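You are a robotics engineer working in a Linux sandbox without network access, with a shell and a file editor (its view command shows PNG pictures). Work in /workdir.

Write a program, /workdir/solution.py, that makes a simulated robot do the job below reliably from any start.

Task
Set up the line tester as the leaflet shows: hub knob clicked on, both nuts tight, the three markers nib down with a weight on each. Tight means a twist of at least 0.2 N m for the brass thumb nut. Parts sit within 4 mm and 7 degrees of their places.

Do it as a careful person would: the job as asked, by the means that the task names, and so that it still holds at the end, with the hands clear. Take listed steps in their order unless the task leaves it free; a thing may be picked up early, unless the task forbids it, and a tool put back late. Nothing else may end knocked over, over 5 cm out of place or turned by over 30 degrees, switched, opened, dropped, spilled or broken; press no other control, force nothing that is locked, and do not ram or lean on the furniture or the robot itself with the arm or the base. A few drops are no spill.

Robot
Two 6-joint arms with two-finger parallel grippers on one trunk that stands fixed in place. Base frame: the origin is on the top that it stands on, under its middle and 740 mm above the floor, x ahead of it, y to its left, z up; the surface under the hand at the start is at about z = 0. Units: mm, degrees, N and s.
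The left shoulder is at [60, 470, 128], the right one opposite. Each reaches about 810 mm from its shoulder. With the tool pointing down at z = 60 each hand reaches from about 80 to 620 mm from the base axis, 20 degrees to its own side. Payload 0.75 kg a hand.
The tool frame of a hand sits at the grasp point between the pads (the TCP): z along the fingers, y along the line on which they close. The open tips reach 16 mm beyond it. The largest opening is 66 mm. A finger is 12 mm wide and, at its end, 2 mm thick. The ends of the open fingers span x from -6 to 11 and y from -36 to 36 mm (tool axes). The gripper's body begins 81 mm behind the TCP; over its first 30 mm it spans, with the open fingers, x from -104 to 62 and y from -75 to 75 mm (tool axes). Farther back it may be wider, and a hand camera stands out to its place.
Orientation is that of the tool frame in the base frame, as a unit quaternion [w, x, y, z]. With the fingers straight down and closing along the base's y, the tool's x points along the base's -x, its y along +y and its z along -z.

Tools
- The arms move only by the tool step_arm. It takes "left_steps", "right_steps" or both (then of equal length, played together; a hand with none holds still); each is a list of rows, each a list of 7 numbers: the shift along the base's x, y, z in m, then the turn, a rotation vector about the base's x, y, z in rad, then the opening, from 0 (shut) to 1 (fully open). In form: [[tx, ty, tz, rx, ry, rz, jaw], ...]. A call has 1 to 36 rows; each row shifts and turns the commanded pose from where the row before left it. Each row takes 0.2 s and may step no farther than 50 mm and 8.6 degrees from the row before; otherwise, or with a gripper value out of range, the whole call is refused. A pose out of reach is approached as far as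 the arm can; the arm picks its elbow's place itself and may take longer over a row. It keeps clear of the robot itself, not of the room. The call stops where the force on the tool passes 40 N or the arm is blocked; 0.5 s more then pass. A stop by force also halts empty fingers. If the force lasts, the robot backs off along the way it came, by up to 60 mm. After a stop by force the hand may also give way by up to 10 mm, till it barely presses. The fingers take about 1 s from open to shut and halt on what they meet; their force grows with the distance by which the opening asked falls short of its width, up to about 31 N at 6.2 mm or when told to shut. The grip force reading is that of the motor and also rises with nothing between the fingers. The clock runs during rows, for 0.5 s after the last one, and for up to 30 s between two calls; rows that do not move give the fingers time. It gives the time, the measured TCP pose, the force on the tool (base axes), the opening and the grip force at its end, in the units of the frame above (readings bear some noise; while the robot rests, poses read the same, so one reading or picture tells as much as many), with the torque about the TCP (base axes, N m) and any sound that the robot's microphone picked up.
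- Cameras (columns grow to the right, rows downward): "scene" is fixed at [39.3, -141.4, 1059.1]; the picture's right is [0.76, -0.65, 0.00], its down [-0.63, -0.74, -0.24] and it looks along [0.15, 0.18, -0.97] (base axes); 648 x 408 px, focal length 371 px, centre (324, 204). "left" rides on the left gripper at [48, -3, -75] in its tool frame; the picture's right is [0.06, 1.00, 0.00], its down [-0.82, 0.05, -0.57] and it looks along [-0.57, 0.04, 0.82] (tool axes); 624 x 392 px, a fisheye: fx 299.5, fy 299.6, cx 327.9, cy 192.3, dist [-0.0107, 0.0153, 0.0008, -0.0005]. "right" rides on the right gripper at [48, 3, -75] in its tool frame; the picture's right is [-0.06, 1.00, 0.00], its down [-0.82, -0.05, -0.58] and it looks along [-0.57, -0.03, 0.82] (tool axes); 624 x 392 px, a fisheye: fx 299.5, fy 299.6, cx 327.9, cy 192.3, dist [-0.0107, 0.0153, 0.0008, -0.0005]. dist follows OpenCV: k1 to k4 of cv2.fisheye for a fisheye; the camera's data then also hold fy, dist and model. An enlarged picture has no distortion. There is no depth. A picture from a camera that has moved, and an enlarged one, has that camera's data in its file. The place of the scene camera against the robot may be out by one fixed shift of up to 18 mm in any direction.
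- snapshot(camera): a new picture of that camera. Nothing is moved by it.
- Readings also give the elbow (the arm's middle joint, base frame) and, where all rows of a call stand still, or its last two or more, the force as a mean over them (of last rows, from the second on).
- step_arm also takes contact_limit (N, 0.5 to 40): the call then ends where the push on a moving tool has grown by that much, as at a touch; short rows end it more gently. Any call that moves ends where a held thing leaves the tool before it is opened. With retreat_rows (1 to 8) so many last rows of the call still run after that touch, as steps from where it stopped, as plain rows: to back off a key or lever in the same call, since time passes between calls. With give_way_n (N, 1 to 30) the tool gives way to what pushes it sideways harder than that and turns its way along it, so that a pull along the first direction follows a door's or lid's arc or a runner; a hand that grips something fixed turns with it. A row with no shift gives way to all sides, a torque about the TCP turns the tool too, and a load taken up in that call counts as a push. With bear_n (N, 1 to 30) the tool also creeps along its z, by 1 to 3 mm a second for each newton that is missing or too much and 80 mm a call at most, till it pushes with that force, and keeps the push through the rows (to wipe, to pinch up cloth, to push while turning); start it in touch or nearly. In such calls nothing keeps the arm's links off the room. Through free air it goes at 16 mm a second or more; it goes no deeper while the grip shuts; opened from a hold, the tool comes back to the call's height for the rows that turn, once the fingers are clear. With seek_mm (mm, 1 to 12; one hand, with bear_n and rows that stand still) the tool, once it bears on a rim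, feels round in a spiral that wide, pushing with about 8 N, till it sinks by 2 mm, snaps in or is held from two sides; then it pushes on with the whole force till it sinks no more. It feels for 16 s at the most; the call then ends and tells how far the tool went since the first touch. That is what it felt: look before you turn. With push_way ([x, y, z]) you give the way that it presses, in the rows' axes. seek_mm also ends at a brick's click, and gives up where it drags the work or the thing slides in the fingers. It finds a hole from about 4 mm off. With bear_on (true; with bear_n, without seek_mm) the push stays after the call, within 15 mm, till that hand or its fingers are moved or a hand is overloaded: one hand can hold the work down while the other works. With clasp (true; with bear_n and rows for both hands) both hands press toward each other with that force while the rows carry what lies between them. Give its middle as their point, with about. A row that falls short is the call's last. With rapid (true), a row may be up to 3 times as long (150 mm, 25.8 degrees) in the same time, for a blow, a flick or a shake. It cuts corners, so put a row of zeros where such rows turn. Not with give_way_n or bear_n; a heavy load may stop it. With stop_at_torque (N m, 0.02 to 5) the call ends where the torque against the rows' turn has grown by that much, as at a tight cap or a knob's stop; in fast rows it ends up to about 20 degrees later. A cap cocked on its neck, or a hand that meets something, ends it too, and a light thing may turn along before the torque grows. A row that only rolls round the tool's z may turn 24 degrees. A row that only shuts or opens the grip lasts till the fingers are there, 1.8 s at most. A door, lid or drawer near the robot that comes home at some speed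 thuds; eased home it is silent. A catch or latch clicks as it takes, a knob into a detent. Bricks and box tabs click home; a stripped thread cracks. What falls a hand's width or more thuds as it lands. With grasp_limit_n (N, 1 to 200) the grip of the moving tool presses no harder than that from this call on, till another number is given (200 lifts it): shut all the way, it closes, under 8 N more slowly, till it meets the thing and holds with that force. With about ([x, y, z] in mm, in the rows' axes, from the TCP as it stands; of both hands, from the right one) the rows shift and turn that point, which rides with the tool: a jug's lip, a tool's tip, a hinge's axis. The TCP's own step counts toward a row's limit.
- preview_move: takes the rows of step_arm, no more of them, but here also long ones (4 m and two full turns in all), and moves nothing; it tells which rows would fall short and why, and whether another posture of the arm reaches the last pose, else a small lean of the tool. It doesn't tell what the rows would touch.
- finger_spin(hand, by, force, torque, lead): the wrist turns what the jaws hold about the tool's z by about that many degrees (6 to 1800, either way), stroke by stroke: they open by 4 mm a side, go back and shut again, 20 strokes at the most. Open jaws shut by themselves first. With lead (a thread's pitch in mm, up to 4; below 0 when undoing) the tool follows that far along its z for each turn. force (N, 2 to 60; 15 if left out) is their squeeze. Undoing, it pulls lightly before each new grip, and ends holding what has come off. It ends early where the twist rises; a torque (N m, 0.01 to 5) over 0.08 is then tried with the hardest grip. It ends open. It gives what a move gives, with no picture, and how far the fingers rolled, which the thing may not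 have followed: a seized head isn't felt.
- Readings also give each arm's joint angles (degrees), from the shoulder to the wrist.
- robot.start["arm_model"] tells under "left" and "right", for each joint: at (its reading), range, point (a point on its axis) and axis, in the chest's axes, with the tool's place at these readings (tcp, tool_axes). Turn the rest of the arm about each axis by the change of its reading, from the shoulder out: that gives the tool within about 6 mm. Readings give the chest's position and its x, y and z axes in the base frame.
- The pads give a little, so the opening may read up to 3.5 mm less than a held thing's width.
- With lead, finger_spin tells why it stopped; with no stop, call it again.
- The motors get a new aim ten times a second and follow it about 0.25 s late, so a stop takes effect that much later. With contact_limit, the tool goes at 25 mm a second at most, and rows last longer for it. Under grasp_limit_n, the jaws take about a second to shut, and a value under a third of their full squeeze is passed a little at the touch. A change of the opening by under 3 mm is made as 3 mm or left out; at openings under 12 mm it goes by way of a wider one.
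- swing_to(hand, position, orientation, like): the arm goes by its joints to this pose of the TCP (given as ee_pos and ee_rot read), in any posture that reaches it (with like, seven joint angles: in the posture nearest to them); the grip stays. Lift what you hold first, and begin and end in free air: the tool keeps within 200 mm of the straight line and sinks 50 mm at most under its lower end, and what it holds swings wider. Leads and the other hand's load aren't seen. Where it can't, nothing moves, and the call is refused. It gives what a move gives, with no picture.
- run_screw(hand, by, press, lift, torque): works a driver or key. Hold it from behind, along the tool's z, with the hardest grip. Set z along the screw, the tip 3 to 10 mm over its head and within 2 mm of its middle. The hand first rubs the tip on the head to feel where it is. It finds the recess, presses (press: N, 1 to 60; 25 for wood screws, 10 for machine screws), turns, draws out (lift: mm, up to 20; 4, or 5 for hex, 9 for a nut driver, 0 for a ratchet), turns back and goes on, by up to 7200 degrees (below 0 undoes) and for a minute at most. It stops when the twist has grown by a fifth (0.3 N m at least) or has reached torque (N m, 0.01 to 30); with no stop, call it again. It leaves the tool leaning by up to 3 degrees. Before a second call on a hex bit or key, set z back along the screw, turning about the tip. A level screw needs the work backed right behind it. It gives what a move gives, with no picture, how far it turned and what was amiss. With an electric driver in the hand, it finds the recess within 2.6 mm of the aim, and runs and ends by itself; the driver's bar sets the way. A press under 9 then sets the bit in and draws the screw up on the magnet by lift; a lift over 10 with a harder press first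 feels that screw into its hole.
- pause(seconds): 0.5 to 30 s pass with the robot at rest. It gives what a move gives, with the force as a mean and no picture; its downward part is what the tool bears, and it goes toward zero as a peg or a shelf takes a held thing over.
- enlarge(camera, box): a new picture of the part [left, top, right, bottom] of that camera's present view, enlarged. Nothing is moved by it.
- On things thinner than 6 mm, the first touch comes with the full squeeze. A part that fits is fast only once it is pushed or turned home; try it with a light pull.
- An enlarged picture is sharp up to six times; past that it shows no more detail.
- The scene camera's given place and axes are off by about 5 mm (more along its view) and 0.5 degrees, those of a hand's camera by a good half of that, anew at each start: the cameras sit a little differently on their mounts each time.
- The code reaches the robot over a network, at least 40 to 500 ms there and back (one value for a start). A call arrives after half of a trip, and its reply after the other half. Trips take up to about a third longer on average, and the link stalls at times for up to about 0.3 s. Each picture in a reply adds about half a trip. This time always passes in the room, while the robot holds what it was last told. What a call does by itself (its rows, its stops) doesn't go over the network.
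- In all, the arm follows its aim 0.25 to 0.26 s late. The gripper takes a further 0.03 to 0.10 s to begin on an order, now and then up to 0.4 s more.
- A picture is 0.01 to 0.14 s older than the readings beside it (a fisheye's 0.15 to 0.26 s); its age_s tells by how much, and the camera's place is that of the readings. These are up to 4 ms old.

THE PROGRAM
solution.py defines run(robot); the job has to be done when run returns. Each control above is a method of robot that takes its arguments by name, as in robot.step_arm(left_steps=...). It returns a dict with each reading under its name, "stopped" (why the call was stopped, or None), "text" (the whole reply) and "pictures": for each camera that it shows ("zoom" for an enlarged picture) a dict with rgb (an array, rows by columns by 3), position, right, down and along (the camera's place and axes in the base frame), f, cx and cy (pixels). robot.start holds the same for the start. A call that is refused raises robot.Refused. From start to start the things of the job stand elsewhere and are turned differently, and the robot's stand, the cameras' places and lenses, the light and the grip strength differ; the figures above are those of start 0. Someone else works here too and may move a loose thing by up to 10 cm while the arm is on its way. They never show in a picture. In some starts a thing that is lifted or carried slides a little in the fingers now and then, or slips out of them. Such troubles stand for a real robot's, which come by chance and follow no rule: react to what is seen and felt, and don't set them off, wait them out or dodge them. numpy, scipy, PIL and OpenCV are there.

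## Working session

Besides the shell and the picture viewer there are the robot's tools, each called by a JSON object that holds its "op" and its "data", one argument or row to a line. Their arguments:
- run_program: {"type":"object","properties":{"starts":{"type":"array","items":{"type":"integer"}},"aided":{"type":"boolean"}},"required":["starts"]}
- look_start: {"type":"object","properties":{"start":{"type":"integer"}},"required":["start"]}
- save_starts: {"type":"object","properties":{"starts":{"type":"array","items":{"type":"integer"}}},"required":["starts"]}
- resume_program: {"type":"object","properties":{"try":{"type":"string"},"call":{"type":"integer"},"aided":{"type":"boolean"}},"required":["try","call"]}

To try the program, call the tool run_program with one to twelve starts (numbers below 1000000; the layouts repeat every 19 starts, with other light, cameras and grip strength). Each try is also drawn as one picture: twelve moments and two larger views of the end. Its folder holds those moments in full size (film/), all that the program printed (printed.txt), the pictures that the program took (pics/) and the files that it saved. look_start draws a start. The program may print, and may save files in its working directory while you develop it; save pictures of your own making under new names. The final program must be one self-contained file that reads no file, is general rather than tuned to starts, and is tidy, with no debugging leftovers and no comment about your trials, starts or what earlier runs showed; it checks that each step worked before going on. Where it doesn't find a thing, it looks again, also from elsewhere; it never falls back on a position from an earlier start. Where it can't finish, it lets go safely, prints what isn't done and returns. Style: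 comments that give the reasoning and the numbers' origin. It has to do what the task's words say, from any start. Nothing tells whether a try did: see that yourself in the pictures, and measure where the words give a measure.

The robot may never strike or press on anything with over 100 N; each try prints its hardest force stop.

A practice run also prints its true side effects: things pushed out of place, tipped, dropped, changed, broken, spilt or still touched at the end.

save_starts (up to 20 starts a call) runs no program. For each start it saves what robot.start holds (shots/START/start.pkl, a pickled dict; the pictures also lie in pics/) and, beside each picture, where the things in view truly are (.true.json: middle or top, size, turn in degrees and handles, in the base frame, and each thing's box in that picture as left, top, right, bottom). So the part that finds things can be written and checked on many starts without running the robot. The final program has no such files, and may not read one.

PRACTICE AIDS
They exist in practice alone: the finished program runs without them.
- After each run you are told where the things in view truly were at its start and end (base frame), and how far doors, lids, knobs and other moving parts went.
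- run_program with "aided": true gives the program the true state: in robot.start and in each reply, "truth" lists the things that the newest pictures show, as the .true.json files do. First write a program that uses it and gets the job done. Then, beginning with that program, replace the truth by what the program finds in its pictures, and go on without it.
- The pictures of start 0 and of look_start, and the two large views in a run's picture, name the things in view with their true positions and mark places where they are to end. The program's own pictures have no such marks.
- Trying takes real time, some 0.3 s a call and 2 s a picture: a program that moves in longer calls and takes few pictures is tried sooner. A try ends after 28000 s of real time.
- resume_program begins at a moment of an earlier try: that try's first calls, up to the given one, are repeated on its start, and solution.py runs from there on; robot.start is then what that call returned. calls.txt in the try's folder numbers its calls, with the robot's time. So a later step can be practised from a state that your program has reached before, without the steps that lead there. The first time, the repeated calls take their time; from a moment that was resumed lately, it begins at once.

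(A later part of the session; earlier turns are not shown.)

```bash
cd /workdir && cat src/50_bench.py
```

```text
# ---------------------------------------------------------------------------
# The bench: what stands where, and the ways of the hands over it.
# ---------------------------------------------------------------------------

ODD_POSTURES = 1.2  # mm by which close-ups disagree, since they are taken with the wrist far round
# Where parts are looked for, as the middle and half the size in the tester's frame: the board with
# 100 mm round it, and all that the arms reach, back to the mast.
NEAR, FAR = ((-20, 0), (280, 480)), ((-75, 0), (335, 600))


class Trunk(Body):
    """A fixed part of the robot. By preview_move, a hand is kept 0 to 14 mm off it, as it happens to be turned."""

    def distance(self, points):
        beyond = super().distance(points) - 14
        return np.maximum(beyond, beyond / 4)  # so that a plan in need may try those 14 mm


class Bench:
    def __init__(self, robot):
        self.robot = robot
        self.hands = [Hand(robot, side) for side in ('right', 'left')]
        self.frame = None  # the tester's pose at the start
        self.scene = self.correction = None  # the fixed camera's view, and how far it is from its given place
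        self.landmarks, self.holders, self.parts = [], [], []
        self.feared = []  # where missing parts may be; the hands keep clear of these too
        self.dots = collections.Counter()  # how often each hole's dot was seen in each colour
        self.chance = np.random.default_rng(0)  # so that a second search looks from other places
        # The top itself, the mast over the base frame's origin, and the arms' feet.
        self.furniture = [Body([TOP]), Trunk([Drum(50, 0, 30), Drum(20, 30, 700)])]
        self.furniture += [Trunk([Drum(110, 0, 72), Drum(64, 72, 160)], pose(hand.kinematics.shoulder * [1, 1, 0]))
                           for hand in self.hands]

    @property
    def plate(self):
        return self.landmarks[1]

    def things(self, but=None):
        return [body for body in self.landmarks + self.holders + self.parts if body is not but]

    def other(self, hand):
        return self.hands[hand is self.hands[0]]

    def gaps(self, points, room, obstacles):
        """The least distance from the points to each obstacle that is within 30 mm or so."""
        gaps = [30.0]
        for body in obstacles:
            near = np.linalg.norm(points - body.centre, axis=1) < body.size + room + 30
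            if near.any():
                gaps.append((body.distance(points[near]) - room[near]).min())
        return np.array(gaps)

    def clearance(self, hand, q):
        points, room = hand.skin(q, hand.width if hand.part else max(hand.jaw, hand.width))
        if hand.part:
            load = apply(hand.calibration.true_pose(q) @ hand.hold, surface(hand.part.kind))
            points, room = np.vstack([points, load]), np.r_[room, np.zeros(len(load))]
        other = self.other(hand)
        obstacles = self.things(hand.part) + self.feared + self.furniture + [other.body(), *other.links()]
        return self.gaps(points, room, obstacles).min()

    def raised(self, hand, q, level):
        """The posture with the tool lifted to that level, and drawn in as far as reach demands."""
        T = hand.calibration.true_pose(q)
        if T[2, 3] < level:
            inward = unit((hand.kinematics.shoulder - T[:3, 3]) * [1, 1, 0])
            for pull in range(0, 200, 15):
                lifted = hand.calibration.joints_for(pose(pull * inward + (level - T[2, 3]) * Z) @ T, q, 1)
                if hand.kinematics.room(lifted) > 2:
                    return lifted
            return q - np.array([0, (level - T[2, 3]) / 400, 0, 0, 0, 0])
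        return q

    def detours(self, hand, goal):
        """Lists of postures to go through: ever higher ones, then with the arm folded up, as past the mast."""
        folded = [np.r_[q[0], (hand.REST if q[4] > 0 else hand.LEVEL)[1:]] for q in (hand.wanted, goal)]
        ways = [(level, []) for level in (0, 110, 150, 190, 230, 270, 320, 370)]
        ways += itertools.product((0, 200, 300), (folded[:1], folded[1:], folded))
        for level, via in ways:
            yield [self.raised(hand, hand.wanted, level), *via, self.raised(hand, goal, level)]

    def bent(self, hand, q):
        other = q + self.chance.normal(0, 6 * DEG, 6)
        return other if hand.kinematics.room(other) > 2 else q

    def route(self, hand, goal):
        """The lowest way to a posture that keeps 20 mm from everything (less near its ends), and its shortfall.

        A shortfall of 1 leaves 4 mm in the open, and uses up the palm's own 7 mm of room near the ends.
        Where all detours are tight, the best of them is bent at random till it is not.
        """
        ends = [(hand.calibration.true_pose(q)[:3, 3], self.clearance(hand, q)) for q in (hand.wanted, goal)]
        detours, least, best_via, best_way = self.detours(hand, goal), np.inf, [], None
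        for k in range(120):
            via = next(detours, None) or [self.bent(hand, q) for q in best_via]
            stops = [hand.wanted, *via, goal]
            way = [q for a, b in zip(stops, stops[1:]) for q in hand.swing(a, b)] or [goal]
            short = 0
            for q in way:
                here = hand.calibration.true_pose(q)[:3, 3]
                wanted = min(20, *(gap - 2 + 0.1 * length(here - end) for end, gap in ends))
                short = max(short, (wanted - self.clearance(hand, q)) / (8 + 0.4 * max(wanted, 0)))
                if short >= least:
                    break
            else:
                least, best_via, best_way = short, via, way
            if least <= 0.002 * k:
                break
        return best_way, least

    def travel(self, hand, goal):
        hand.get_in_step()
        if goal[4] * hand.wanted[4] < 0:  # rows cannot be trusted through a straight wrist
            this, that = (hand.REST, hand.LEVEL) if goal[4] < 0 else (hand.LEVEL, hand.REST)
            self.travel(hand, this)
            if not hand.swing_to(that):
                raise Trouble(f'the {hand.side} wrist does not bend over')
        way, short = self.route(hand, goal)
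        if short > 1:
            raise NoWay(f'no free way for the {hand.side} arm')
        hand.trim = hand.trim / 2
        hand.follow(way, 3)

    def rest(self, hand):
        if length(hand.wanted - hand.REST) > 0.05:
            self.travel(hand, hand.REST)

    def register(self, view, doubt):
        """Moves a view to where the board and the base plate fit it. Returns the fit."""
        given, fits = view.T, []
        points, tangents = visible_edges(view, self.landmarks, self.holders + self.parts)
        if len(points) < 25:
            return None
        about, moves = doubt
        miss = np.sqrt(sum(np.mean(np.sum((view.project(apply(twist(move, about), points))
                                           - view.project(points)) ** 2, axis=1)) for move in moves))
        starts = search_turn(view, points, tangents, min(10, 3 * miss / view.f / DEG)) if miss > 6 else []
        screens = view.screens
        for start in [np.eye(4), *starts]:
            motion = start
            for blur in (np.clip(2 * miss, 2.5, 7), 2):
                view.T, view.screens = inv(motion) @ given, [body.at(inv(motion) @ body.T) for body in screens]
                sight = (view, *visible_edges(view, self.landmarks, self.holders + self.parts, margin=1))
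                fit = Fit([sight], 3 * moves, about, blur)
                motion = motion @ fit.motion
            surprise = length(np.linalg.solve(moves.T, difference(motion @ pose(about), pose(about)))) ** 2
            fits.append((fit, motion, surprise))
        # A shadow can pass for the board's edge, so a large correction needs many edges behind it.
        fit, motion, surprise = max(fits, key=lambda entry: entry[0].hits.sum() - entry[2] / 2)
        if fit.share < 0.4 or fit.hits.sum() < 20 + surprise:
            fit, motion = None, np.eye(4)
        view.T, view.screens = inv(motion) @ given, [body.at(inv(motion) @ body.T) for body in screens]
        return fit

    def locate(self, hand):
        """Learns from the tester in a wide picture where the hand truly is. Returns whether it could."""
        view = hand.picture(AHEAD, 0.95)
        view.screens.append(self.other(hand).body())
        fit = self.register(view, (hand.T[:3, 3], hand.calibration.doubt(hand.q)))
        if fit:
            hand.calibration.learn(hand.q, view.T @ inv(hand.mount), (1 + 300 / fit.hits.sum()) * fit.spread)
        return fit is not None

    def find_tester(self, view):
        """Tries the board and the plate in every place within reach, facing the robot within 40 degrees."""
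        edges = [line_ for body in (BOARD, PLATE) for line_ in body.shapes[0].edges(None, body.size / 16)]
        points, tangents = map(np.vstack, zip(*edges))
        maps = edge_maps(view, max(3, 11 * view.f / length(view.eye - 350 * X)))
        places = np.stack(np.meshgrid(np.arange(180, 560, 7), np.arange(-300, 300, 7), [0]), -1).reshape(-1, 1, 3)
        found = []
        for yaw in np.arange(-40, 40.1, 1.25) * DEG:
            score = edge_scores(view, maps, *view.normals(places + points @ rz(yaw).T, tangents @ rz(yaw).T)).mean(1)
            found.append((score.max(), pose(places[score.argmax(), 0], rz(yaw))))
        fits = []
        for _, frame in sorted(found, key=lambda entry: -entry[0])[:5]:
            sight = (view, *visible_edges(view, [BOARD.at(frame), PLATE.at(frame)], spacing=4))
            fit = Fit([sight], freedom(np.eye(3) * 15, np.diag([0.7, 0.7, 2]) * DEG), frame[:3, 3], 3)
            moved = fit.motion @ frame
            fits.append((fit.share, pose(moved[:3, 3] * [1, 1, 0], rz(np.arctan2(moved[1, 0], moved[0, 0])))))
        share, frame = max(fits, key=lambda entry: entry[0])
        if share > 0.45:
            self.frame, self.landmarks = frame, [BOARD.at(frame), PLATE.at(frame)]
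            self.holders = [body.at(frame) for body in HOLDERS + KEEP_OFF]
            self.furniture[0] = Body([TOP, *WALLS], frame)
        return share > 0.45

    def overview(self):
        view = View(self.robot.snapshot(camera='scene')['pictures']['scene'])
        view.screens = self.arms()
        return view

    def look_for_tester(self):
        """With the arms at rest, then swung in, so that they hide other things and their own cameras help."""
        for inward in (0, 25, 50):
            for hand, side in zip(self.hands, (1, -1)):
                self.travel(hand, hand.REST + [side * inward * DEG, 0, 0, 0, 0, 0])
            views = [self.overview()] + [hand.picture(AHEAD, 0.95) for hand in self.hands if inward]
            if any(map(self.find_tester, views)):
                return
        raise Trouble('the tester is not to be seen')

    def vantage(self, hand, point, distance, slopes, swerve=0):
        """A posture from which the camera sees a point clear of the fingers, at the first slope that allows it."""
        toward = point - hand.kinematics.shoulder
        heading = rz(np.arctan2(toward[1], toward[0]) + swerve * DEG)
        for slope in slopes:
            eye = point - distance * (heading @ ry((90 + slope) * DEG))[:, 2]
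            axes = heading @ ry((103 + slope) * DEG)
            q = hand.calibration.joints_for(pose(eye - axes @ hand.mount[:3, 3], axes), rounds=1)
            if eye[0] > 30 and hand.kinematics.room(q) > 5 and self.clearance(hand, q) > 20:
                return q
        return None

    def tour(self, hand, side, area):
        """Seven postures that between them show one half of an area best; the first is over the plate."""
        (x, _), (deep, wide) = area
        rows, columns = range(x - deep + 20, x + deep, 25), range(0, side * wide, side * 25)
        points = apply(self.frame, list(itertools.product(rows, columns, [25])))
        spots = [(apply(self.frame, (-130, side * 110, 0)), 0)]
        spots += itertools.product(self.chance.choice(points, 30, replace=False), (-80, 0, 80))
        options = []
        for spot, swerve in spots:
            q = self.vantage(hand, spot, 335, (80, 68, 56), swerve)
            if q is not None:
                camera = hand.calibration.true_pose(q) @ hand.mount
                local = apply(inv(camera), points)
                seen = np.all(np.abs(local[:, :2] - AHEAD[:2] * local[:, 2:]) < (0.95, 0.29) * local[:, 2:], axis=1)
                for body in self.holders:
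                    seen[seen] = ~body.hides(points[seen], camera[:3, 3], 8)
                options.append((q, seen))
        # Parts mostly lie on the board or next to it, unless they have been missed there.
        # Each further view of a place is worth a third.
        worth, stops = np.where(self.landmarks[0].distance(points) < 50, 1 if area is NEAR else 0.1, 0.4), []
        for k in range(min(7, len(options))):
            q, seen = max(options, key=lambda option: worth @ option[1]) if k else options[0]
            worth = np.where(seen, worth / 3, worth)
            stops.append(q)
        for k in range(1, len(stops)):
            stops[k:] = sorted(stops[k:], key=lambda q: length((q - stops[k - 1]) * [2, 2, 2, 1, 1, 1]))
        return stops

    def arms(self):
        return [body for hand in self.hands for body in (hand.body(), *hand.links())]

    def from_above(self, point, radius):
        """The fixed camera's picture of so many mm round a point, or None if that is out of its view."""
        half = radius * self.scene.f / apply(inv(self.scene.T), point)[2] * self.scene.size / self.scene.size[1]
        box = np.clip(self.scene.project(point) + [-half, half], 0, self.scene.size)
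        if np.any(box[1] - box[0] < 30):
            return None
        view = View(self.robot.enlarge(camera='scene', box=box.astype(int).ravel().tolist())['pictures']['zoom'])
        view.T, view.screens = self.correction @ view.T, self.arms()
        return view

    def scene_views(self, area):
        self.scene = self.overview()
        given = self.scene.T
        self.register(self.scene, (self.frame[:3, 3], any_way(8, 0.4)))
        self.correction = self.scene.T @ inv(given)
        rows, last = ([-20], 330) if area is NEAR else ([-280, -20, 180], 550)
        spots = apply(self.frame, list(itertools.product(rows, range(-last, last + 1, 220), [0])))
        views = [view for spot in spots if (view := self.from_above(spot, 210))]
        fit = Fit([(view, *visible_edges(view, self.landmarks, self.holders + self.parts)) for view in views],
                  any_way(4, 0.3), self.frame[:3, 3], 2.5)
        self.correction = inv(fit.motion) @ self.correction
        for view in views:
            view.T = inv(fit.motion) @ view.T
        return views

    def follow_plate(self):
        """The base plate stands loose and slides at about 5 N, with all that is on it.

        With the arms at rest, the fixed camera sees the same edges by which it was itself located.
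        """
        for hand in self.hands:
            self.rest(hand)
        view, plate = self.from_above(self.plate.centre, 180), self.plate
        sight = (view, *visible_edges(view, [plate], self.things(plate), 4, margin=4))
        fits = [Fit([sight], freedom([5 * X, 5 * Y], [3 * DEG * Z]), plate.centre, blur) for blur in (2, 6, 14)]
        fit = max(fits, key=lambda fit: fit.share)
        moved = np.abs(apply(fit.motion @ plate.T - plate.T, plate.corners)).max()
        if fit.share > 0.5 and fit.count > 60 and moved > 0.8:
            for body in [plate, *(part for part in self.parts if part.mounted)]:
                body.T = fit.motion @ body.T
        return fit

    def hand_views(self, hand, postures):
        """From each posture, three pictures side by side."""
        views, hand.jaw = [], OPEN
        for q in postures:
            try:
                self.travel(hand, q)
            except NoWay:
                continue
            if hand.mount is hand.given_mount:
                hand.find_own_fingers()
            self.locate(hand)
            views += [(hand.picture(AHEAD + x * X, 0.37), hand.q) for x in (-0.66, 0, 0.66)]
        for view, q in views:  # by now the arm is better known than it was at the first pictures
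            T = hand.calibration.true_pose(q, hand.calibration.lasting_state())
            view.T, view.screens = T @ hand.mount, [hand.body().at(T)]
        return [view for view, _ in views]

    def heights(self, points, bodies):
        """The top of the highest of these level bodies under each point."""
        top = np.zeros(len(points))
        for body in bodies:
            for shape in body.solids:
                z = shape.hulls[0][:, 2].max()
                over = shape.distance(apply(inv(body.T), points) * [1, 1, 0] + (z - 0.1) * Z) < 0
                top[over] = np.maximum(top[over], body.T[2, 3] + z)
        return top

    def rise(self, part):
        """How far a part is lifted straight up, to come clear of a block or a post that holds it."""
        points = apply(part.T, surface(part.kind))
        fixed = [body for body in self.things(part) if body not in self.parts or body.mounted]
        return max(35, self.heights(points, fixed).max() - points[:, 2].min() + 20)

    def is_borne(self, part):
        """Whether a part rests on something, propped up if it leans, give or take half the board's thickness."""
        points = apply(part.T, surface(part.kind))
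        solid = [self.furniture[0], self.landmarks[0], self.holders[-1]]  # the top, the board and the leaflet
        if part.kind not in MARKERS.values():
            solid.append(self.holders[0])  # only markers stand in the block
        if min(body.distance(points).min() for body in solid) < -4.4:
            return False
        if part.kind in (CARD, TURNTABLE):  # these hide what they lie on
            return True
        gap = np.min([body.distance(points) for body in [self.furniture[0], *self.things(part), *self.feared]], axis=0)
        propped = np.ptp(points[gap < gap.min() + 3.5, 2]) > 5.5
        return gap.min() < 4.5 and (propped or not 0.12 < abs(part.T[2, 2]) < 0.99)

    def fit_resting(self, part, views, slack):
        fit = fit_part(part, views, self.things(part), leeway(part, 4), max(2.5, 5 * slack), slack)
        if 0.98 < abs(part.T[2, 2]) < 0.9999 and part.size < 40:  # small parts lean by 20 degrees or not at all
            upright = align(part.T[:3, 2], np.sign(part.T[2, 2]) * Z)
            part.T = twist(np.r_[0, 0, 0, rotvec(upright)], part.centre) @ part.T
            fit = fit_part(part, views, self.things(part), leeway(part, 2), 5 * slack, slack)
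        self.ground(part)
        return fit

    def ground(self, part, within=4.5):
        """What a small part rests on tells its height better than pictures from above do."""
        gap = apply(part.T, part.corners)[:, 2].min() - self.heights(part.centre[None], self.landmarks)[0]
        if -7 < gap < within and part.size < 40 and not 0.12 < abs(part.T[2, 2]) < 0.99:
            part.T = shift(z=-gap) @ part.T

    def find_parts(self, views, kinds, area, seldom=False, suspect=None):
        """What may be a missing part of these kinds in an area, the likeliest first. A suspect is fitted as well."""
        kinds = [kind for kind in kinds if self.missing(kind)]
        if not kinds:
            return []
        grid = np.stack(np.meshgrid(*(np.arange(m - h, m + h, CELL) for m, h in zip(*area)), indexing='ij'), -1)
        cells = apply(self.frame, np.insert(grid, 2, 0, axis=2).reshape(-1, 3))
        level = [part for part in self.parts if part.kind in FLAT]
        tops = cells + (self.heights(cells, self.landmarks + self.holders + level)[:, None] + 14) * Z
        shown = [view.shows(tops, self.things() + self.furniture[1:], border=12) for view in views]
        for view in views:
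            view.explain(self.things())
        # Pictures from the same place tell the same, so a cell counts in the one it is most central in.
        off = [np.where(mask, np.abs(view.project(tops) / view.size - 0.5).max(1), 9)
               for view, mask in zip(views, shown)]
        for (a, view), (b, other) in itertools.permutations(enumerate(views), 2):
            if length(view.eye - other.eye) < 20:
                shown[a] &= off[a] <= off[b]
        free = np.all([body.distance(tops) > 12 for body in self.holders[len(HOLDERS):]]
                      + [Body.distance(body, tops) > 0 for body in self.furniture[1:]], axis=0)
        shown = [(mask & free).reshape(grid.shape[:2]) for mask in shown]
        cells[:, 2] = self.heights(cells, self.landmarks + level)
        facing = np.arctan2(self.frame[1, 0], self.frame[0, 0])
        stances = [kind.at(resting(kind, tilt * DEG, facing + 2 * np.pi * k / count, lift * Z)) for kind in kinds
                   for tilt, lift, count in [*kind.stances, *(kind.seldom if seldom else ())] for k in range(count)]
        guesses = list(likely_parts(views, stances, cells.reshape(*grid.shape[:2], 3), shown, 3 if suspect else 9))
        found = []
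        for guess, seen_in in guesses + [(suspect, views)] * bool(suspect):
            for part in look_alikes(guess):
                fit = self.fit_resting(part, seen_in, ODD_POSTURES if suspect else 0.4)
                part.evidence = fit.evidence / len(seen_in) ** 0.5
                if part.evidence > -8 and self.is_borne(part):
                    found.append(part)
        return sorted(found, key=lambda part: -part.evidence)

    def admit(self, part):
        """Adds a part to the known ones, if one of its kind is missing and its place is free."""
        points = apply(part.T, surface(part.kind))
        if self.missing(part.kind) and all(other.distance(points).min() > -3 for other in self.parts):
            self.parts.append(part)
        return part in self.parts

    def missing(self, kind):
        return kind.count - sum(part.kind is kind for part in self.parts)

    def look_round(self, area):
        """Pictures of an area from all three cameras. The dots on the base plate are read from them, too."""
        views = []
        for hand, side in zip(self.hands, (-1, 1)):
            self.rest(self.other(hand))
            views += self.hand_views(hand, self.tour(hand, side, area))
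        self.rest(self.hands[1])
        views += self.scene_views(area)
        for view, y in itertools.product(views, HOLES):
            dot = apply(self.plate.T, circle(2, PLATE_TOP + 0.5, 8, (DOT_X, y))[0])
            if view.shows(dot, self.things(), 1).all():
                self.dots[y, view.colour(dot)] += 1
        return views

    def survey(self):
        """Finds all loose parts anew. If one is missing, the search is widened."""
        views = self.look_round(NEAR)
        self.feared = [part.kind.at(part.T) for part in self.parts if not part.mounted]
        self.feared += [kind.at(self.frame @ pose(hole)) for hole in BLOCK_HOLES for kind in MARKERS.values()]
        self.parts = [part for part in self.parts if part.mounted]
        self.identify(views, NEAR)
        views.clear()  # they take 300 MB
        if any(map(self.missing, FLAT + SMALL)):
            self.identify(self.look_round(FAR), FAR)

    def identify(self, views, area):
        """Large parts first: what is found no longer distracts from the rest, hence the repeats."""
        inspected = []

        def weigh(suspects):
            def is_new(part):
                return all(length(part.centre - spot) > 14 for spot in inspected)
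            while admitted := [part for part in suspects if is_new(part) and self.admit(part)]:
                suspects = [part for part in suspects if part not in admitted and len(inspected) < 14]
                # Chance likenesses reach an evidence of about 10; which end is which shows only from near.
                for part in admitted:
                    if part.evidence < 14 or abs(part.T[2, 2]) < 0.99:
                        inspected.append(part.centre)
                        self.inspect(part)

        for kinds, seldom, least in ((FLAT, False, 2), (FLAT, True, 2), (SMALL, False, 6), (SMALL, False, 4)):
            weigh([part for part in self.find_parts(views, kinds, area, seldom) if part.evidence > least])
        weigh(self.feared)
        weigh(self.find_parts(views, SMALL, area, True))
        self.feared = [part for part in self.feared if self.missing(part.kind) and part not in self.parts]

    def close_views(self, part):
        """Pictures of a part from three sides, as far apart as the nearer arm can manage."""
        hand = min(self.hands, key=lambda hand: length(hand.kinematics.shoulder - part.centre))
        self.rest(self.other(hand))
        views, ways, hand.jaw = [], [], OPEN
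        postures = [self.vantage(hand, part.centre, 190 + part.size, slopes, swerve)
                    for slopes in ((52, 64), (78, 90)) for swerve in range(-105, 106, 35)]
        eyes = [(q, (hand.calibration.true_pose(q) @ hand.mount)[:3, 3]) for q in postures if q is not None]
        eyes = [(q, unit(eye - part.centre)) for q, eye in eyes if not any(
            body.hides(part.centre[None] + 12 * unit(eye - part.centre), eye, 3)[0] for body in self.things(part)[1:])]
        for _ in range(min(3, len(eyes))):
            q, way = max(eyes, key=lambda eye: min((angle(eye[1], way) for way in ways),
                                                   default=abs(eye[1] @ part.T[:3, 2])))
            ways.append(way)
            with contextlib.suppress(NoWay):
                self.travel(hand, q)
                self.locate(hand)
                views.append(hand.look(part.centre, 60 + part.size))
        return views

    def confirm(self, part, guesses, references=()):
        """Whether a close look shows the part within a few mm of one of these poses. Corrects its pose.

        references: groups of things by which the pictures are placed in turn, in the end to about 0.4 mm.
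        """
        views, fits = self.close_views(part), []
        for view in views:
            for group in references:
                sight = (view, *visible_edges(view, group, self.things(), margin=1))
                view.T = inv(Fit([sight], any_way(1.5, 0.3), part.centre, 5).motion) @ view.T
            view.explain(self.things(part))
        for guess in map(part.at, guesses):
            fit = fit_part(guess, views, self.things(part), any_way(2, 2), 7, 0.4 if references else ODD_POSTURES)
            fits.append((fit, guess.T))
        fit, part.T = max(fits, key=lambda entry: entry[0].evidence)
        part.evidence = fit.evidence / 3 ** 0.5
        return part.evidence > 10

    def inspect(self, part):
        """Looks closely at a doubtful part, and puts in its place what is truly there, if anything."""
        views = self.close_views(part)
        self.parts.remove(part)
        area = apply(inv(self.frame), part.centre), (36, 36)
        found = self.find_parts(views, FLAT if part.kind in FLAT else SMALL, area, True, part) if views else []
        found += [part] * bool(not views or part.evidence > 20)  # twice the best chance likeness
        any(self.admit(other) for other in found if other.evidence > 10)
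```

```bash
cd /workdir && cat src/60_plan.py src/80_run.py
```

```text
# ---------------------------------------------------------------------------
# Planning: which hand takes a part, how, and where it is set down in between.
# ---------------------------------------------------------------------------

SPARE = 10  # the jaws open this much wider than a part: five times the hand's error on each side
# The card is wider than the jaws, so it is pinched 7 mm inside its rim. The jaws come on at one
# opening, and let it down onto the turntable at another, the widest that clears the turntable.
CARD_GRIP, CARD_TAKE, CARD_LEAVE = 73, 22, 40


@functools.lru_cache(None)
def holds(kind):
    """Poses of a part in the tool's frame: its axis crosses the pads, at every 10 degrees from straight above on.

    A small part that lies where its sides are out of reach can still be had by its ends; the
    fingertips then go past its hole, to 2.5 mm from its far side.
    """
    spins = (90, -90) if kind is BRIDGE else (0,)
    deep = np.r_[PAD[:2], TIP[2] + 2.5 - kind.width / 2]
    endwise = [pose(deep, rot(side * 90 * DEG * X)) @ pose(-kind.middle) for side in (-1, 1) if kind.size < 40]
    return [pose(PAD * (Z if kind is NUT and not pitch else 1), ry((180 + pitch) * DEG) @ rz(spin * DEG))
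            @ shift(z=-grip) for pitch in range(0, 360, 10) for grip in kind.grips for spin in spins] + endwise


def suits(hand, kind, hold):
    """Whether a part can be mounted in a hold.

    A nut is spun about the tool's z. A weight must find its marker by sight alone, so the camera
    has to look down within 46 degrees.
    """
    return hold is holds(NUT)[0] if kind is NUT else kind is not WEIGHT or (inv(hold) @ hand.mount)[2, 2] < -0.69


def rim_grip(side, pitch=0):
    """The tool's pose on the card's rim, pointing at its middle, with the camera on one side."""
    return pose((-CARD_GRIP, 0, 1), ry((90 + pitch) * DEG) @ rz(side * 90 * DEG)) @ pose(-PAD)


def backward(tool):
    """The level direction in which a slanting tool is drawn back."""
    return -unit(tool[:3, 2] * [1, 1, 0])


class Planner:
    def __init__(self, bench):
        self.bench = bench
        self.failed = []  # tool poses at which something went wrong

    def reach(self, hand, tools, near, slack=0):
        """The cost of keeping near the joints' stops or a failed pose along these poses, and their postures."""
        postures = []
        for tool in tools:
            near = hand.calibration.joints_for(tool, near, 1)
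            postures.append(near)
            if hand.kinematics.room(near) < 3 - slack:
                return np.inf, None
        room = min(map(hand.kinematics.room, postures))
        shunned = sum(np.exp(-length(difference(tools[0], T) / (50, 50, 150, 0.5, 0.5, 0.5)) ** 2) for T in self.failed)
        # With the elbow nearly straight, a part that swivels by 2 degrees in the fingers can't be brought there.
        stretch = np.exp((29 - min(q[2] for q in postures) / DEG) / 5)
        return 4 * np.exp(-room / 6) + 12 * stretch + 0.1 * (abs(near[3]) + abs(near[5])) + 3 * shunned, postures

    def squeeze(self, hand, q, offsets, opening, obstacles, slack):
        """The cost of coming near to things, with the hand in a posture and shifted from there."""
        points, room = hand.skin(q, opening)
        points, room = np.vstack([points + offset for offset in offsets]), np.tile(room, len(offsets))
        gaps = self.bench.gaps(points, room, obstacles)
        return 3 * np.exp(-gaps / 2.5).sum() if gaps.min() > 0.4 - slack else np.inf

    def roomiest(self, hand, options, *setting):
        """The cost and tool pose of the best option: (cost so far, posture, tool pose, offsets on its way in)."""
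        best = np.inf, None
        for cost, q, tool, offsets in sorted(options, key=lambda option: option[0]):
            if cost + 0.4 < best[0] and cost + self.squeeze(hand, q, offsets[:1], *setting) < best[0]:
                cost += self.squeeze(hand, q, offsets, *setting)
                best = min(best, (cost, tool), key=lambda entry: entry[0])
        return best

    def station(self, hand, part, T, hold, rise, slack=0):
        """The best turn about a part's axis from which to hold it at T: the cost and the tool's pose.

        slack (mm, and degrees at the joints) is given up once the part is held, since no hold is quite as planned.
        """
        options = []
        for spin in range(0, 1 if part.kind is BRIDGE else 360, 15):
            tool = T @ pose(axes=rz(spin * DEG)) @ inv(hold)
            if tool[2, 2] < 0.04 * slack - 0.42 and abs(tool[2, 1]) < 0.3 + 0.05 * slack:
                cost, postures = self.reach(hand, (tool, shift(z=rise) @ tool), hand.REST, slack)
                # A steep tool is steadier, and a camera that looks down sees more of the board.
                cost += 2.5 * (1 + tool[2, 2]) + 3 * abs(tool[2, 1]) + 3 * abs(hold[1, 2])
                cost += 1 + (tool @ hand.mount)[2, 2]
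                if postures:
                    options.append((cost, postures[0], tool, np.outer((0, 14, 30), Z)))
        obstacles = self.bench.things(part) + self.bench.furniture + [part.at(T)]
        return self.roomiest(hand, options, min(OPEN, span(part, hold) + SPARE), obstacles, slack)

    def card_station(self, hand, T, grips, opening, left_out, slack=0):
        """The best side from which to hold the card at T, in one of these grips."""
        options = []
        for heading, (rank, grip) in itertools.product(range(0, 360, 6), enumerate(grips)):
            tool = T @ pose(axes=rz(heading * DEG)) @ grip
            back = backward(tool)
            offsets = [-3 * Z, 15 * back, 30 * back, 25 * Z]
            cost, postures = self.reach(hand, (tool, pose(30 * back) @ tool, shift(z=70) @ tool), hand.LEVEL, slack)
            if postures:
                options.append((cost + 1.2 * rank, postures[0], tool, offsets))
        obstacles = [body for body in self.bench.things() + self.bench.furniture if body not in left_out]
        return self.roomiest(hand, options, opening, obstacles, slack)

    def card_place(self, hand, seat, hold, left_out, slack=0):
        """The fingers' rail reaches 75 mm under the card, so the card goes on tilted, far rim first."""
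        grips = [pose((0, 0, 80 * np.sin(tilt * DEG)), ry(tilt * DEG)) @ inv(hold) for tilt in (10.5, 12, 13.5, 15)]
        return self.card_station(hand, seat, grips, CARD_LEAVE, left_out, slack)

    def card_leg(self, card, seat, left_out=()):
        """Cost, hand, hold and the tool's pose at the pick."""
        legs = []
        for hand, side in itertools.product(self.bench.hands, (-1, 1)):
            grips, hold = [rim_grip(side, pitch) for pitch in (14, 24, 28, 32, 36, 43, 50)], inv(rim_grip(side))
            cost, tool = self.card_station(hand, card.T, grips, CARD_TAKE, [card, *left_out])
            if tool is not None:
                legs.append((cost + self.card_place(hand, seat, hold, [card, *left_out])[0], hand, hold, tool))
        return min(legs, key=lambda leg: leg[0], default=(np.inf,))

    def stations(self, part, T, rise, slack=0, mounting=False):
        """For each hand and hold with which a part can be had at T, the cost and the tool's pose."""
        found = {(hand, k): self.station(hand, part, T, hold, rise, slack) for hand in self.bench.hands
                 for k, hold in enumerate(holds(part.kind)) if not mounting or suits(hand, part.kind, hold)}
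        return {key: entry for key, entry in found.items() if entry[1] is not None}

    def free_spots(self, part, wishes):
        """For each wished point, a level and roomy place near it."""
        bench = self.bench
        spots = apply(bench.frame, list(itertools.product(range(-240, 130, 12), range(-432, 433, 12), [0])))
        rim = circle(part.size + 10, 0, 8)[0]
        around = np.array([bench.heights(spots + step, bench.landmarks + bench.holders[:len(HOLDERS)]) for step in rim])
        spots = (spots + around[0][:, None] * Z)[(np.ptp(around, axis=0) < 1) & (around[0] < BOARD_TOP + 1)]
        room = np.min([body.distance(spots + 15 * Z) for body in bench.things(part)[2:] + bench.furniture[1:]], axis=0)
        spots, room = spots[room > part.size + 10], np.minimum(room[room > part.size + 10], 55 + part.size)
        best = {np.argmax(room - 0.2 * np.linalg.norm(spots - wish, axis=1)) for wish in wishes if len(spots)}
        return spots[list(best)]

    def free_places(self, part, lying):
        """Poses in which a part could be set down, near where it is or where both arms reach."""
        stances = [] if part.kind in MARKERS.values() else [(0, 0)]
        stances += [(90, heading) for heading in range(0, 360, 45) if lying]
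        wishes = [part.centre, *(np.array([260, y, 0]) for y in (0, -110, 110))]
        return [resting(part.kind, tilt * DEG, heading * DEG, spot)
                for spot in self.free_spots(part, wishes) for tilt, heading in stances]

    def first_leg(self, part, seat, rise, slack=0):
        """Cost, hand, hold, the tool's pose at the pick, and the part's next place on its way to the seat.

        A part that neither hand can take there in one hold is set down on the way, standing or
        lying, and taken anew: that passes it to the other hand, or turns it over.
        """
        toppled = bool(part.T[2, 2] < 0.5)
        starts = [part.T] + [end_for_end(part).T] * (part.kind in (RING, SLEEVE) and toppled)
        picks = [self.stations(part, T, self.bench.rise(part), slack) for T in starts]
        onward = [(0, seat, self.stations(part, seat, rise, slack, mounting=True))]

        def best_leg(*places):
            legs = [(4 + rest + cost + there[key][0], key[0], holds(part.kind)[key[1]], tool, T)
                    for stations in places for rest, T, there in onward
                    for key, (cost, tool) in stations.items() if key in there]
            return min(legs, key=lambda leg: leg[0], default=(np.inf,))

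        easiest = min((cost for stations in picks for cost, _ in stations.values()), default=np.inf)
        if best_leg(*picks)[0] > 10 + easiest:
            stops = [(T, self.stations(part, T, 35)) for T in self.free_places(part, toppled)]
            for _ in range(2):
                onward = onward[:1] + [(best_leg(stations)[0], T, stations) for T, stations in stops]
        return best_leg(*picks)
# ---------------------------------------------------------------------------
# The job.
# ---------------------------------------------------------------------------

ATTEMPTS = 8
# How far a weight may lean off, round by round: the task's 4 mm, less a margin as long as that can be had.
LEANS = (3, 3, 3, 3.1, 3.2, 3.3, 3.5, 4)


class Step:
    """One line of the leaflet: a kind of part, its seat, the height at which it meets what takes it, and that."""

    def __init__(self, kind, y, z, mouth, host=None, fall=0):
        self.kind, self.y, self.z, self.depth, self.host, self.part = kind, y, z, mouth - z, host, None
        self.short = {KNOB: 3, NUT: THREAD}.get(kind, 0)  # by so much it stays off its seat till pressed or turned
        self.fall = fall  # by so much it is let slide down by itself


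def sits(part, seat, short=0):
    """Whether a part is on its seat, or up to so much short of it.

    Its post or hole centres it better than a picture tells: beside them it would be 12 mm off or
    more. A knob or nut gets the benefit of the doubt, since pulling at it would lift the tester.
    Only a bush can hold a marker upright, and only a marker a weight at that height.
    """
    doubt = 3 if part.kind is WEIGHT else 2 if part.kind in MARKERS.values() else 1.6 if short else 1
    miss = (part.T - seat)[:3, 3]
    return (length(miss[:2]) < 6.5 * doubt and -4 * doubt < miss[2] < short + 3.2 * min(doubt, 2)
            and angle(part.T[:3, 2], Z) < 5.5 * DEG * doubt)


def lean(part, seat):
    """How far a part's middle is off the axis of its seat."""
    return length(apply(inv(seat), part.centre)[:2])


class Job:
    def __init__(self, robot):
        self.bench = Bench(robot)
        self.fitter = Fitter(self.bench)
        self.mishaps = (Trouble, robot.Refused)
        self.steps = []

    def begin(self):
        self.bench.look_for_tester()
        self.bench.survey()
        self.steps = self.leaflet()

    def leaflet(self):
        """Each marker goes into the hole beside the dot of its colour.

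        The thin ring jams if it is pushed down its spindle, and a push on a marker tips the turntable.
        """
        colours = max(itertools.permutations(MARKERS),
                      key=lambda order: sum(self.bench.dots[pair] for pair in zip(HOLES, order)))
        turntable, bridge = Step(TURNTABLE, 0, 29, SPINDLE_TOP), Step(BRIDGE, 0, 79, POST_TOP)
        bushes = [Step(BUSH, y, 79, 91, bridge) for y in HOLES]
        markers = [Step(MARKERS[colour], bush.y, 39, 107, bush, fall=5) for colour, bush in zip(colours, bushes)]
        return [Step(RING, 0, PLATE_TOP, SPINDLE_TOP, fall=11), turntable, Step(CARD, 0, 37, 59, turntable),
                Step(KNOB, 0, 39, 59, turntable), *(Step(SLEEVE, y, PLATE_TOP, POST_TOP) for y in POSTS), bridge,
                *(Step(NUT, y, 91, POST_TOP) for y in POSTS), *bushes, *markers,
                *(Step(WEIGHT, marker.y, 162, 177, marker, fall=5) for marker in markers)]

    def seat(self, step):
        return self.bench.plate.T @ shift(0, step.y, step.z)

    def fetch(self, part, seat, rise):
        """Gets a part into a hand that can put it on its seat, by way of other places if need be."""
        fitter, planner = self.fitter, self.fitter.planner
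        if part.kind is CARD:
            cost, *leg = planner.card_leg(part, seat)
            if cost == np.inf:
                raise Trouble('no way to take the card')
            fitter.pick_card(leg[0], part, *leg[1:])
            return leg[0]
        for _ in range(6):
            # Where there is no way with room to spare, the fingertips may brush what the part lies on.
            legs = (planner.first_leg(part, seat, rise, slack) for slack in (0, 2, 4))
            cost, *leg = next((leg for leg in legs if leg[0] < np.inf), [np.inf])
            if cost == np.inf:
                break
            hand, hold, tool, place = leg
            part.T = tool @ hold
            if part.kind is TURNTABLE:  # once held it fills the picture, so the arm is located at its goal beforehand
                fitter.go_to(hand, shift(z=60) @ fitter.tool_for(hand, part, place, hold, rise))
                self.bench.locate(hand)
            fitter.pick(hand, part, tool)
            if place is seat:
                return hand
            fitter.put(hand, place)
            fitter.let_go(hand)
        raise Trouble(f'no way to take the {part.name}')

    def mount(self, step):
        bench, fitter, seat = self.bench, self.fitter, self.seat(step)
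        loose = [part for part in bench.parts if part.kind is step.kind and not part.mounted]
        if not loose:
            raise Trouble(f'no {step.kind.name} is to be seen')
        part = min(loose, key=lambda part: length(part.centre - seat[:3, 3]))
        hand, height = None, step.short + step.fall
        if not sits(part, seat, step.short):
            hand = self.fetch(part, seat, step.depth + 20)
            if step.kind is CARD:
                fitter.put_card(hand, seat)
            else:
                fitter.put(hand, seat @ shift(z=height), step.depth - height, step.host and step.host.part)
        elif step.kind is NUT or step.kind is WEIGHT and lean(part, seat) > LEANS[0]:
            off = (part.T - seat)[:3, 3] * (X + Y)
            hand, tool = fitter.best_hand(part, holds(step.kind))
            fitter.grip(hand, part, tool)
            height = (part.T - seat)[2, 3]
            if step.kind is WEIGHT:
                fitter.straighten(hand, off)
        if step.kind is NUT:
            fitter.tighten(hand, seat, height)
        if hand and hand.part:
            fitter.let_go(hand, np.clip((hand.T @ hand.hold - seat)[2, 3], 0, step.fall))
        if step.kind is KNOB:
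            fitter.press_home(part)
        if step.short:  # pressing and twisting may shift the plate
            bench.follow_plate()
        if not sits(part, self.seat(step)):
            raise Trouble(f'the {part.name} does not sit in its place')
        step.part, part.mounted, part.T = part, True, self.seat(step)

    def shows_on_seat(self, step, part):
        """Looks closely for a part on its seat, or on the way down to it. A weight may lean with its marker."""
        seat = self.seat(step)
        if step.kind is not WEIGHT:
            return self.bench.confirm(part, [shift(z=rise) @ seat for rise in np.arange(0, step.short + 1, 3)])

        def leaning(foot):  # about the middle of the bush, 69 mm below
            return pose(foot, align(Z, foot - seat[:3, 3] + 69 * Z))
        guesses = [seat] + [leaning(apply(seat, (x, y, 0))) for x in range(-18, 19, 4) for y in (-6, -2, 2, 6)]
        # The bridge and its bushes show best, but have 1 mm of play on the plate; the nuts have none.
        references = [[self.bench.plate, *(other.part for other in self.steps if other.kind in kinds)]
                      for kinds in ((TURNTABLE, BRIDGE, BUSH, NUT), (NUT,))]
        if not self.bench.confirm(part, guesses, references):
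            return False
        part.T = leaning(part.T[:3, 3])
        step.host.part.T = part.T @ shift(z=step.host.z - step.z)
        return True

    def free_hands(self):
        for hand in sorted(self.bench.hands, key=lambda hand: -hand.T[2, 3]):
            self.fitter.free(hand)

    def recover(self, step):
        """Frees the hands, and finds out anew how things stand."""
        bench = self.bench
        self.fitter.planner.failed += [hand.aim for hand in bench.hands]
        self.free_hands()
        bench.follow_plate()
        # A part that was let go or let fall over its seat may well be on it.
        part = step.kind.at(self.seat(step))
        bench.parts = [other for other in bench.parts if other.kind is not step.kind or other.mounted
                       or length((other.centre - part.centre)[:2]) > 30]
        if bench.missing(step.kind) and self.shows_on_seat(step, part):
            bench.parts.append(part)
        else:
            bench.survey()

    def insist(self, action, remedy):
        for attempt in range(ATTEMPTS):
            try:
                if attempt:
                    remedy()
                return action()
            except self.mishaps as mishap:
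                print(f'Trouble: {mishap}.')
        raise Trouble(f'{ATTEMPTS} attempts have failed')

    def review(self, within):
        """A weight in its place proves all that is under it. One that is farther off is due again."""
        self.bench.follow_plate()
        for step in self.steps:
            if step.kind is WEIGHT and step.part:
                if not self.shows_on_seat(step, step.part) or lean(step.part, self.seat(step)) > within:
                    step.part.mounted, step.part = False, None

    def work(self):
        self.insist(self.begin, self.free_hands)
        for within in LEANS:
            for step in self.steps:
                if not step.part:
                    self.insist(functools.partial(self.mount, step), functools.partial(self.recover, step))
            self.insist(functools.partial(self.review, within), self.free_hands)
            if all(step.part for step in self.steps):
                break


def run(robot):
    job = Job(robot)
    try:
        job.work()
    except Trouble as trouble:
        print(f'Giving up: {trouble}.')
    finally:
        for hand in job.bench.hands * 2:  # twice, in case one hand is in the other's way
            with contextlib.suppress(*job.mishaps):
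                job.fitter.free(hand)
    undone = [step.kind.name for step in job.steps if not step.part] if job.steps else ['the whole job']
    print(f'Not done: {", ".join(undone)}.' if undone else 'The line tester is set up.')
```

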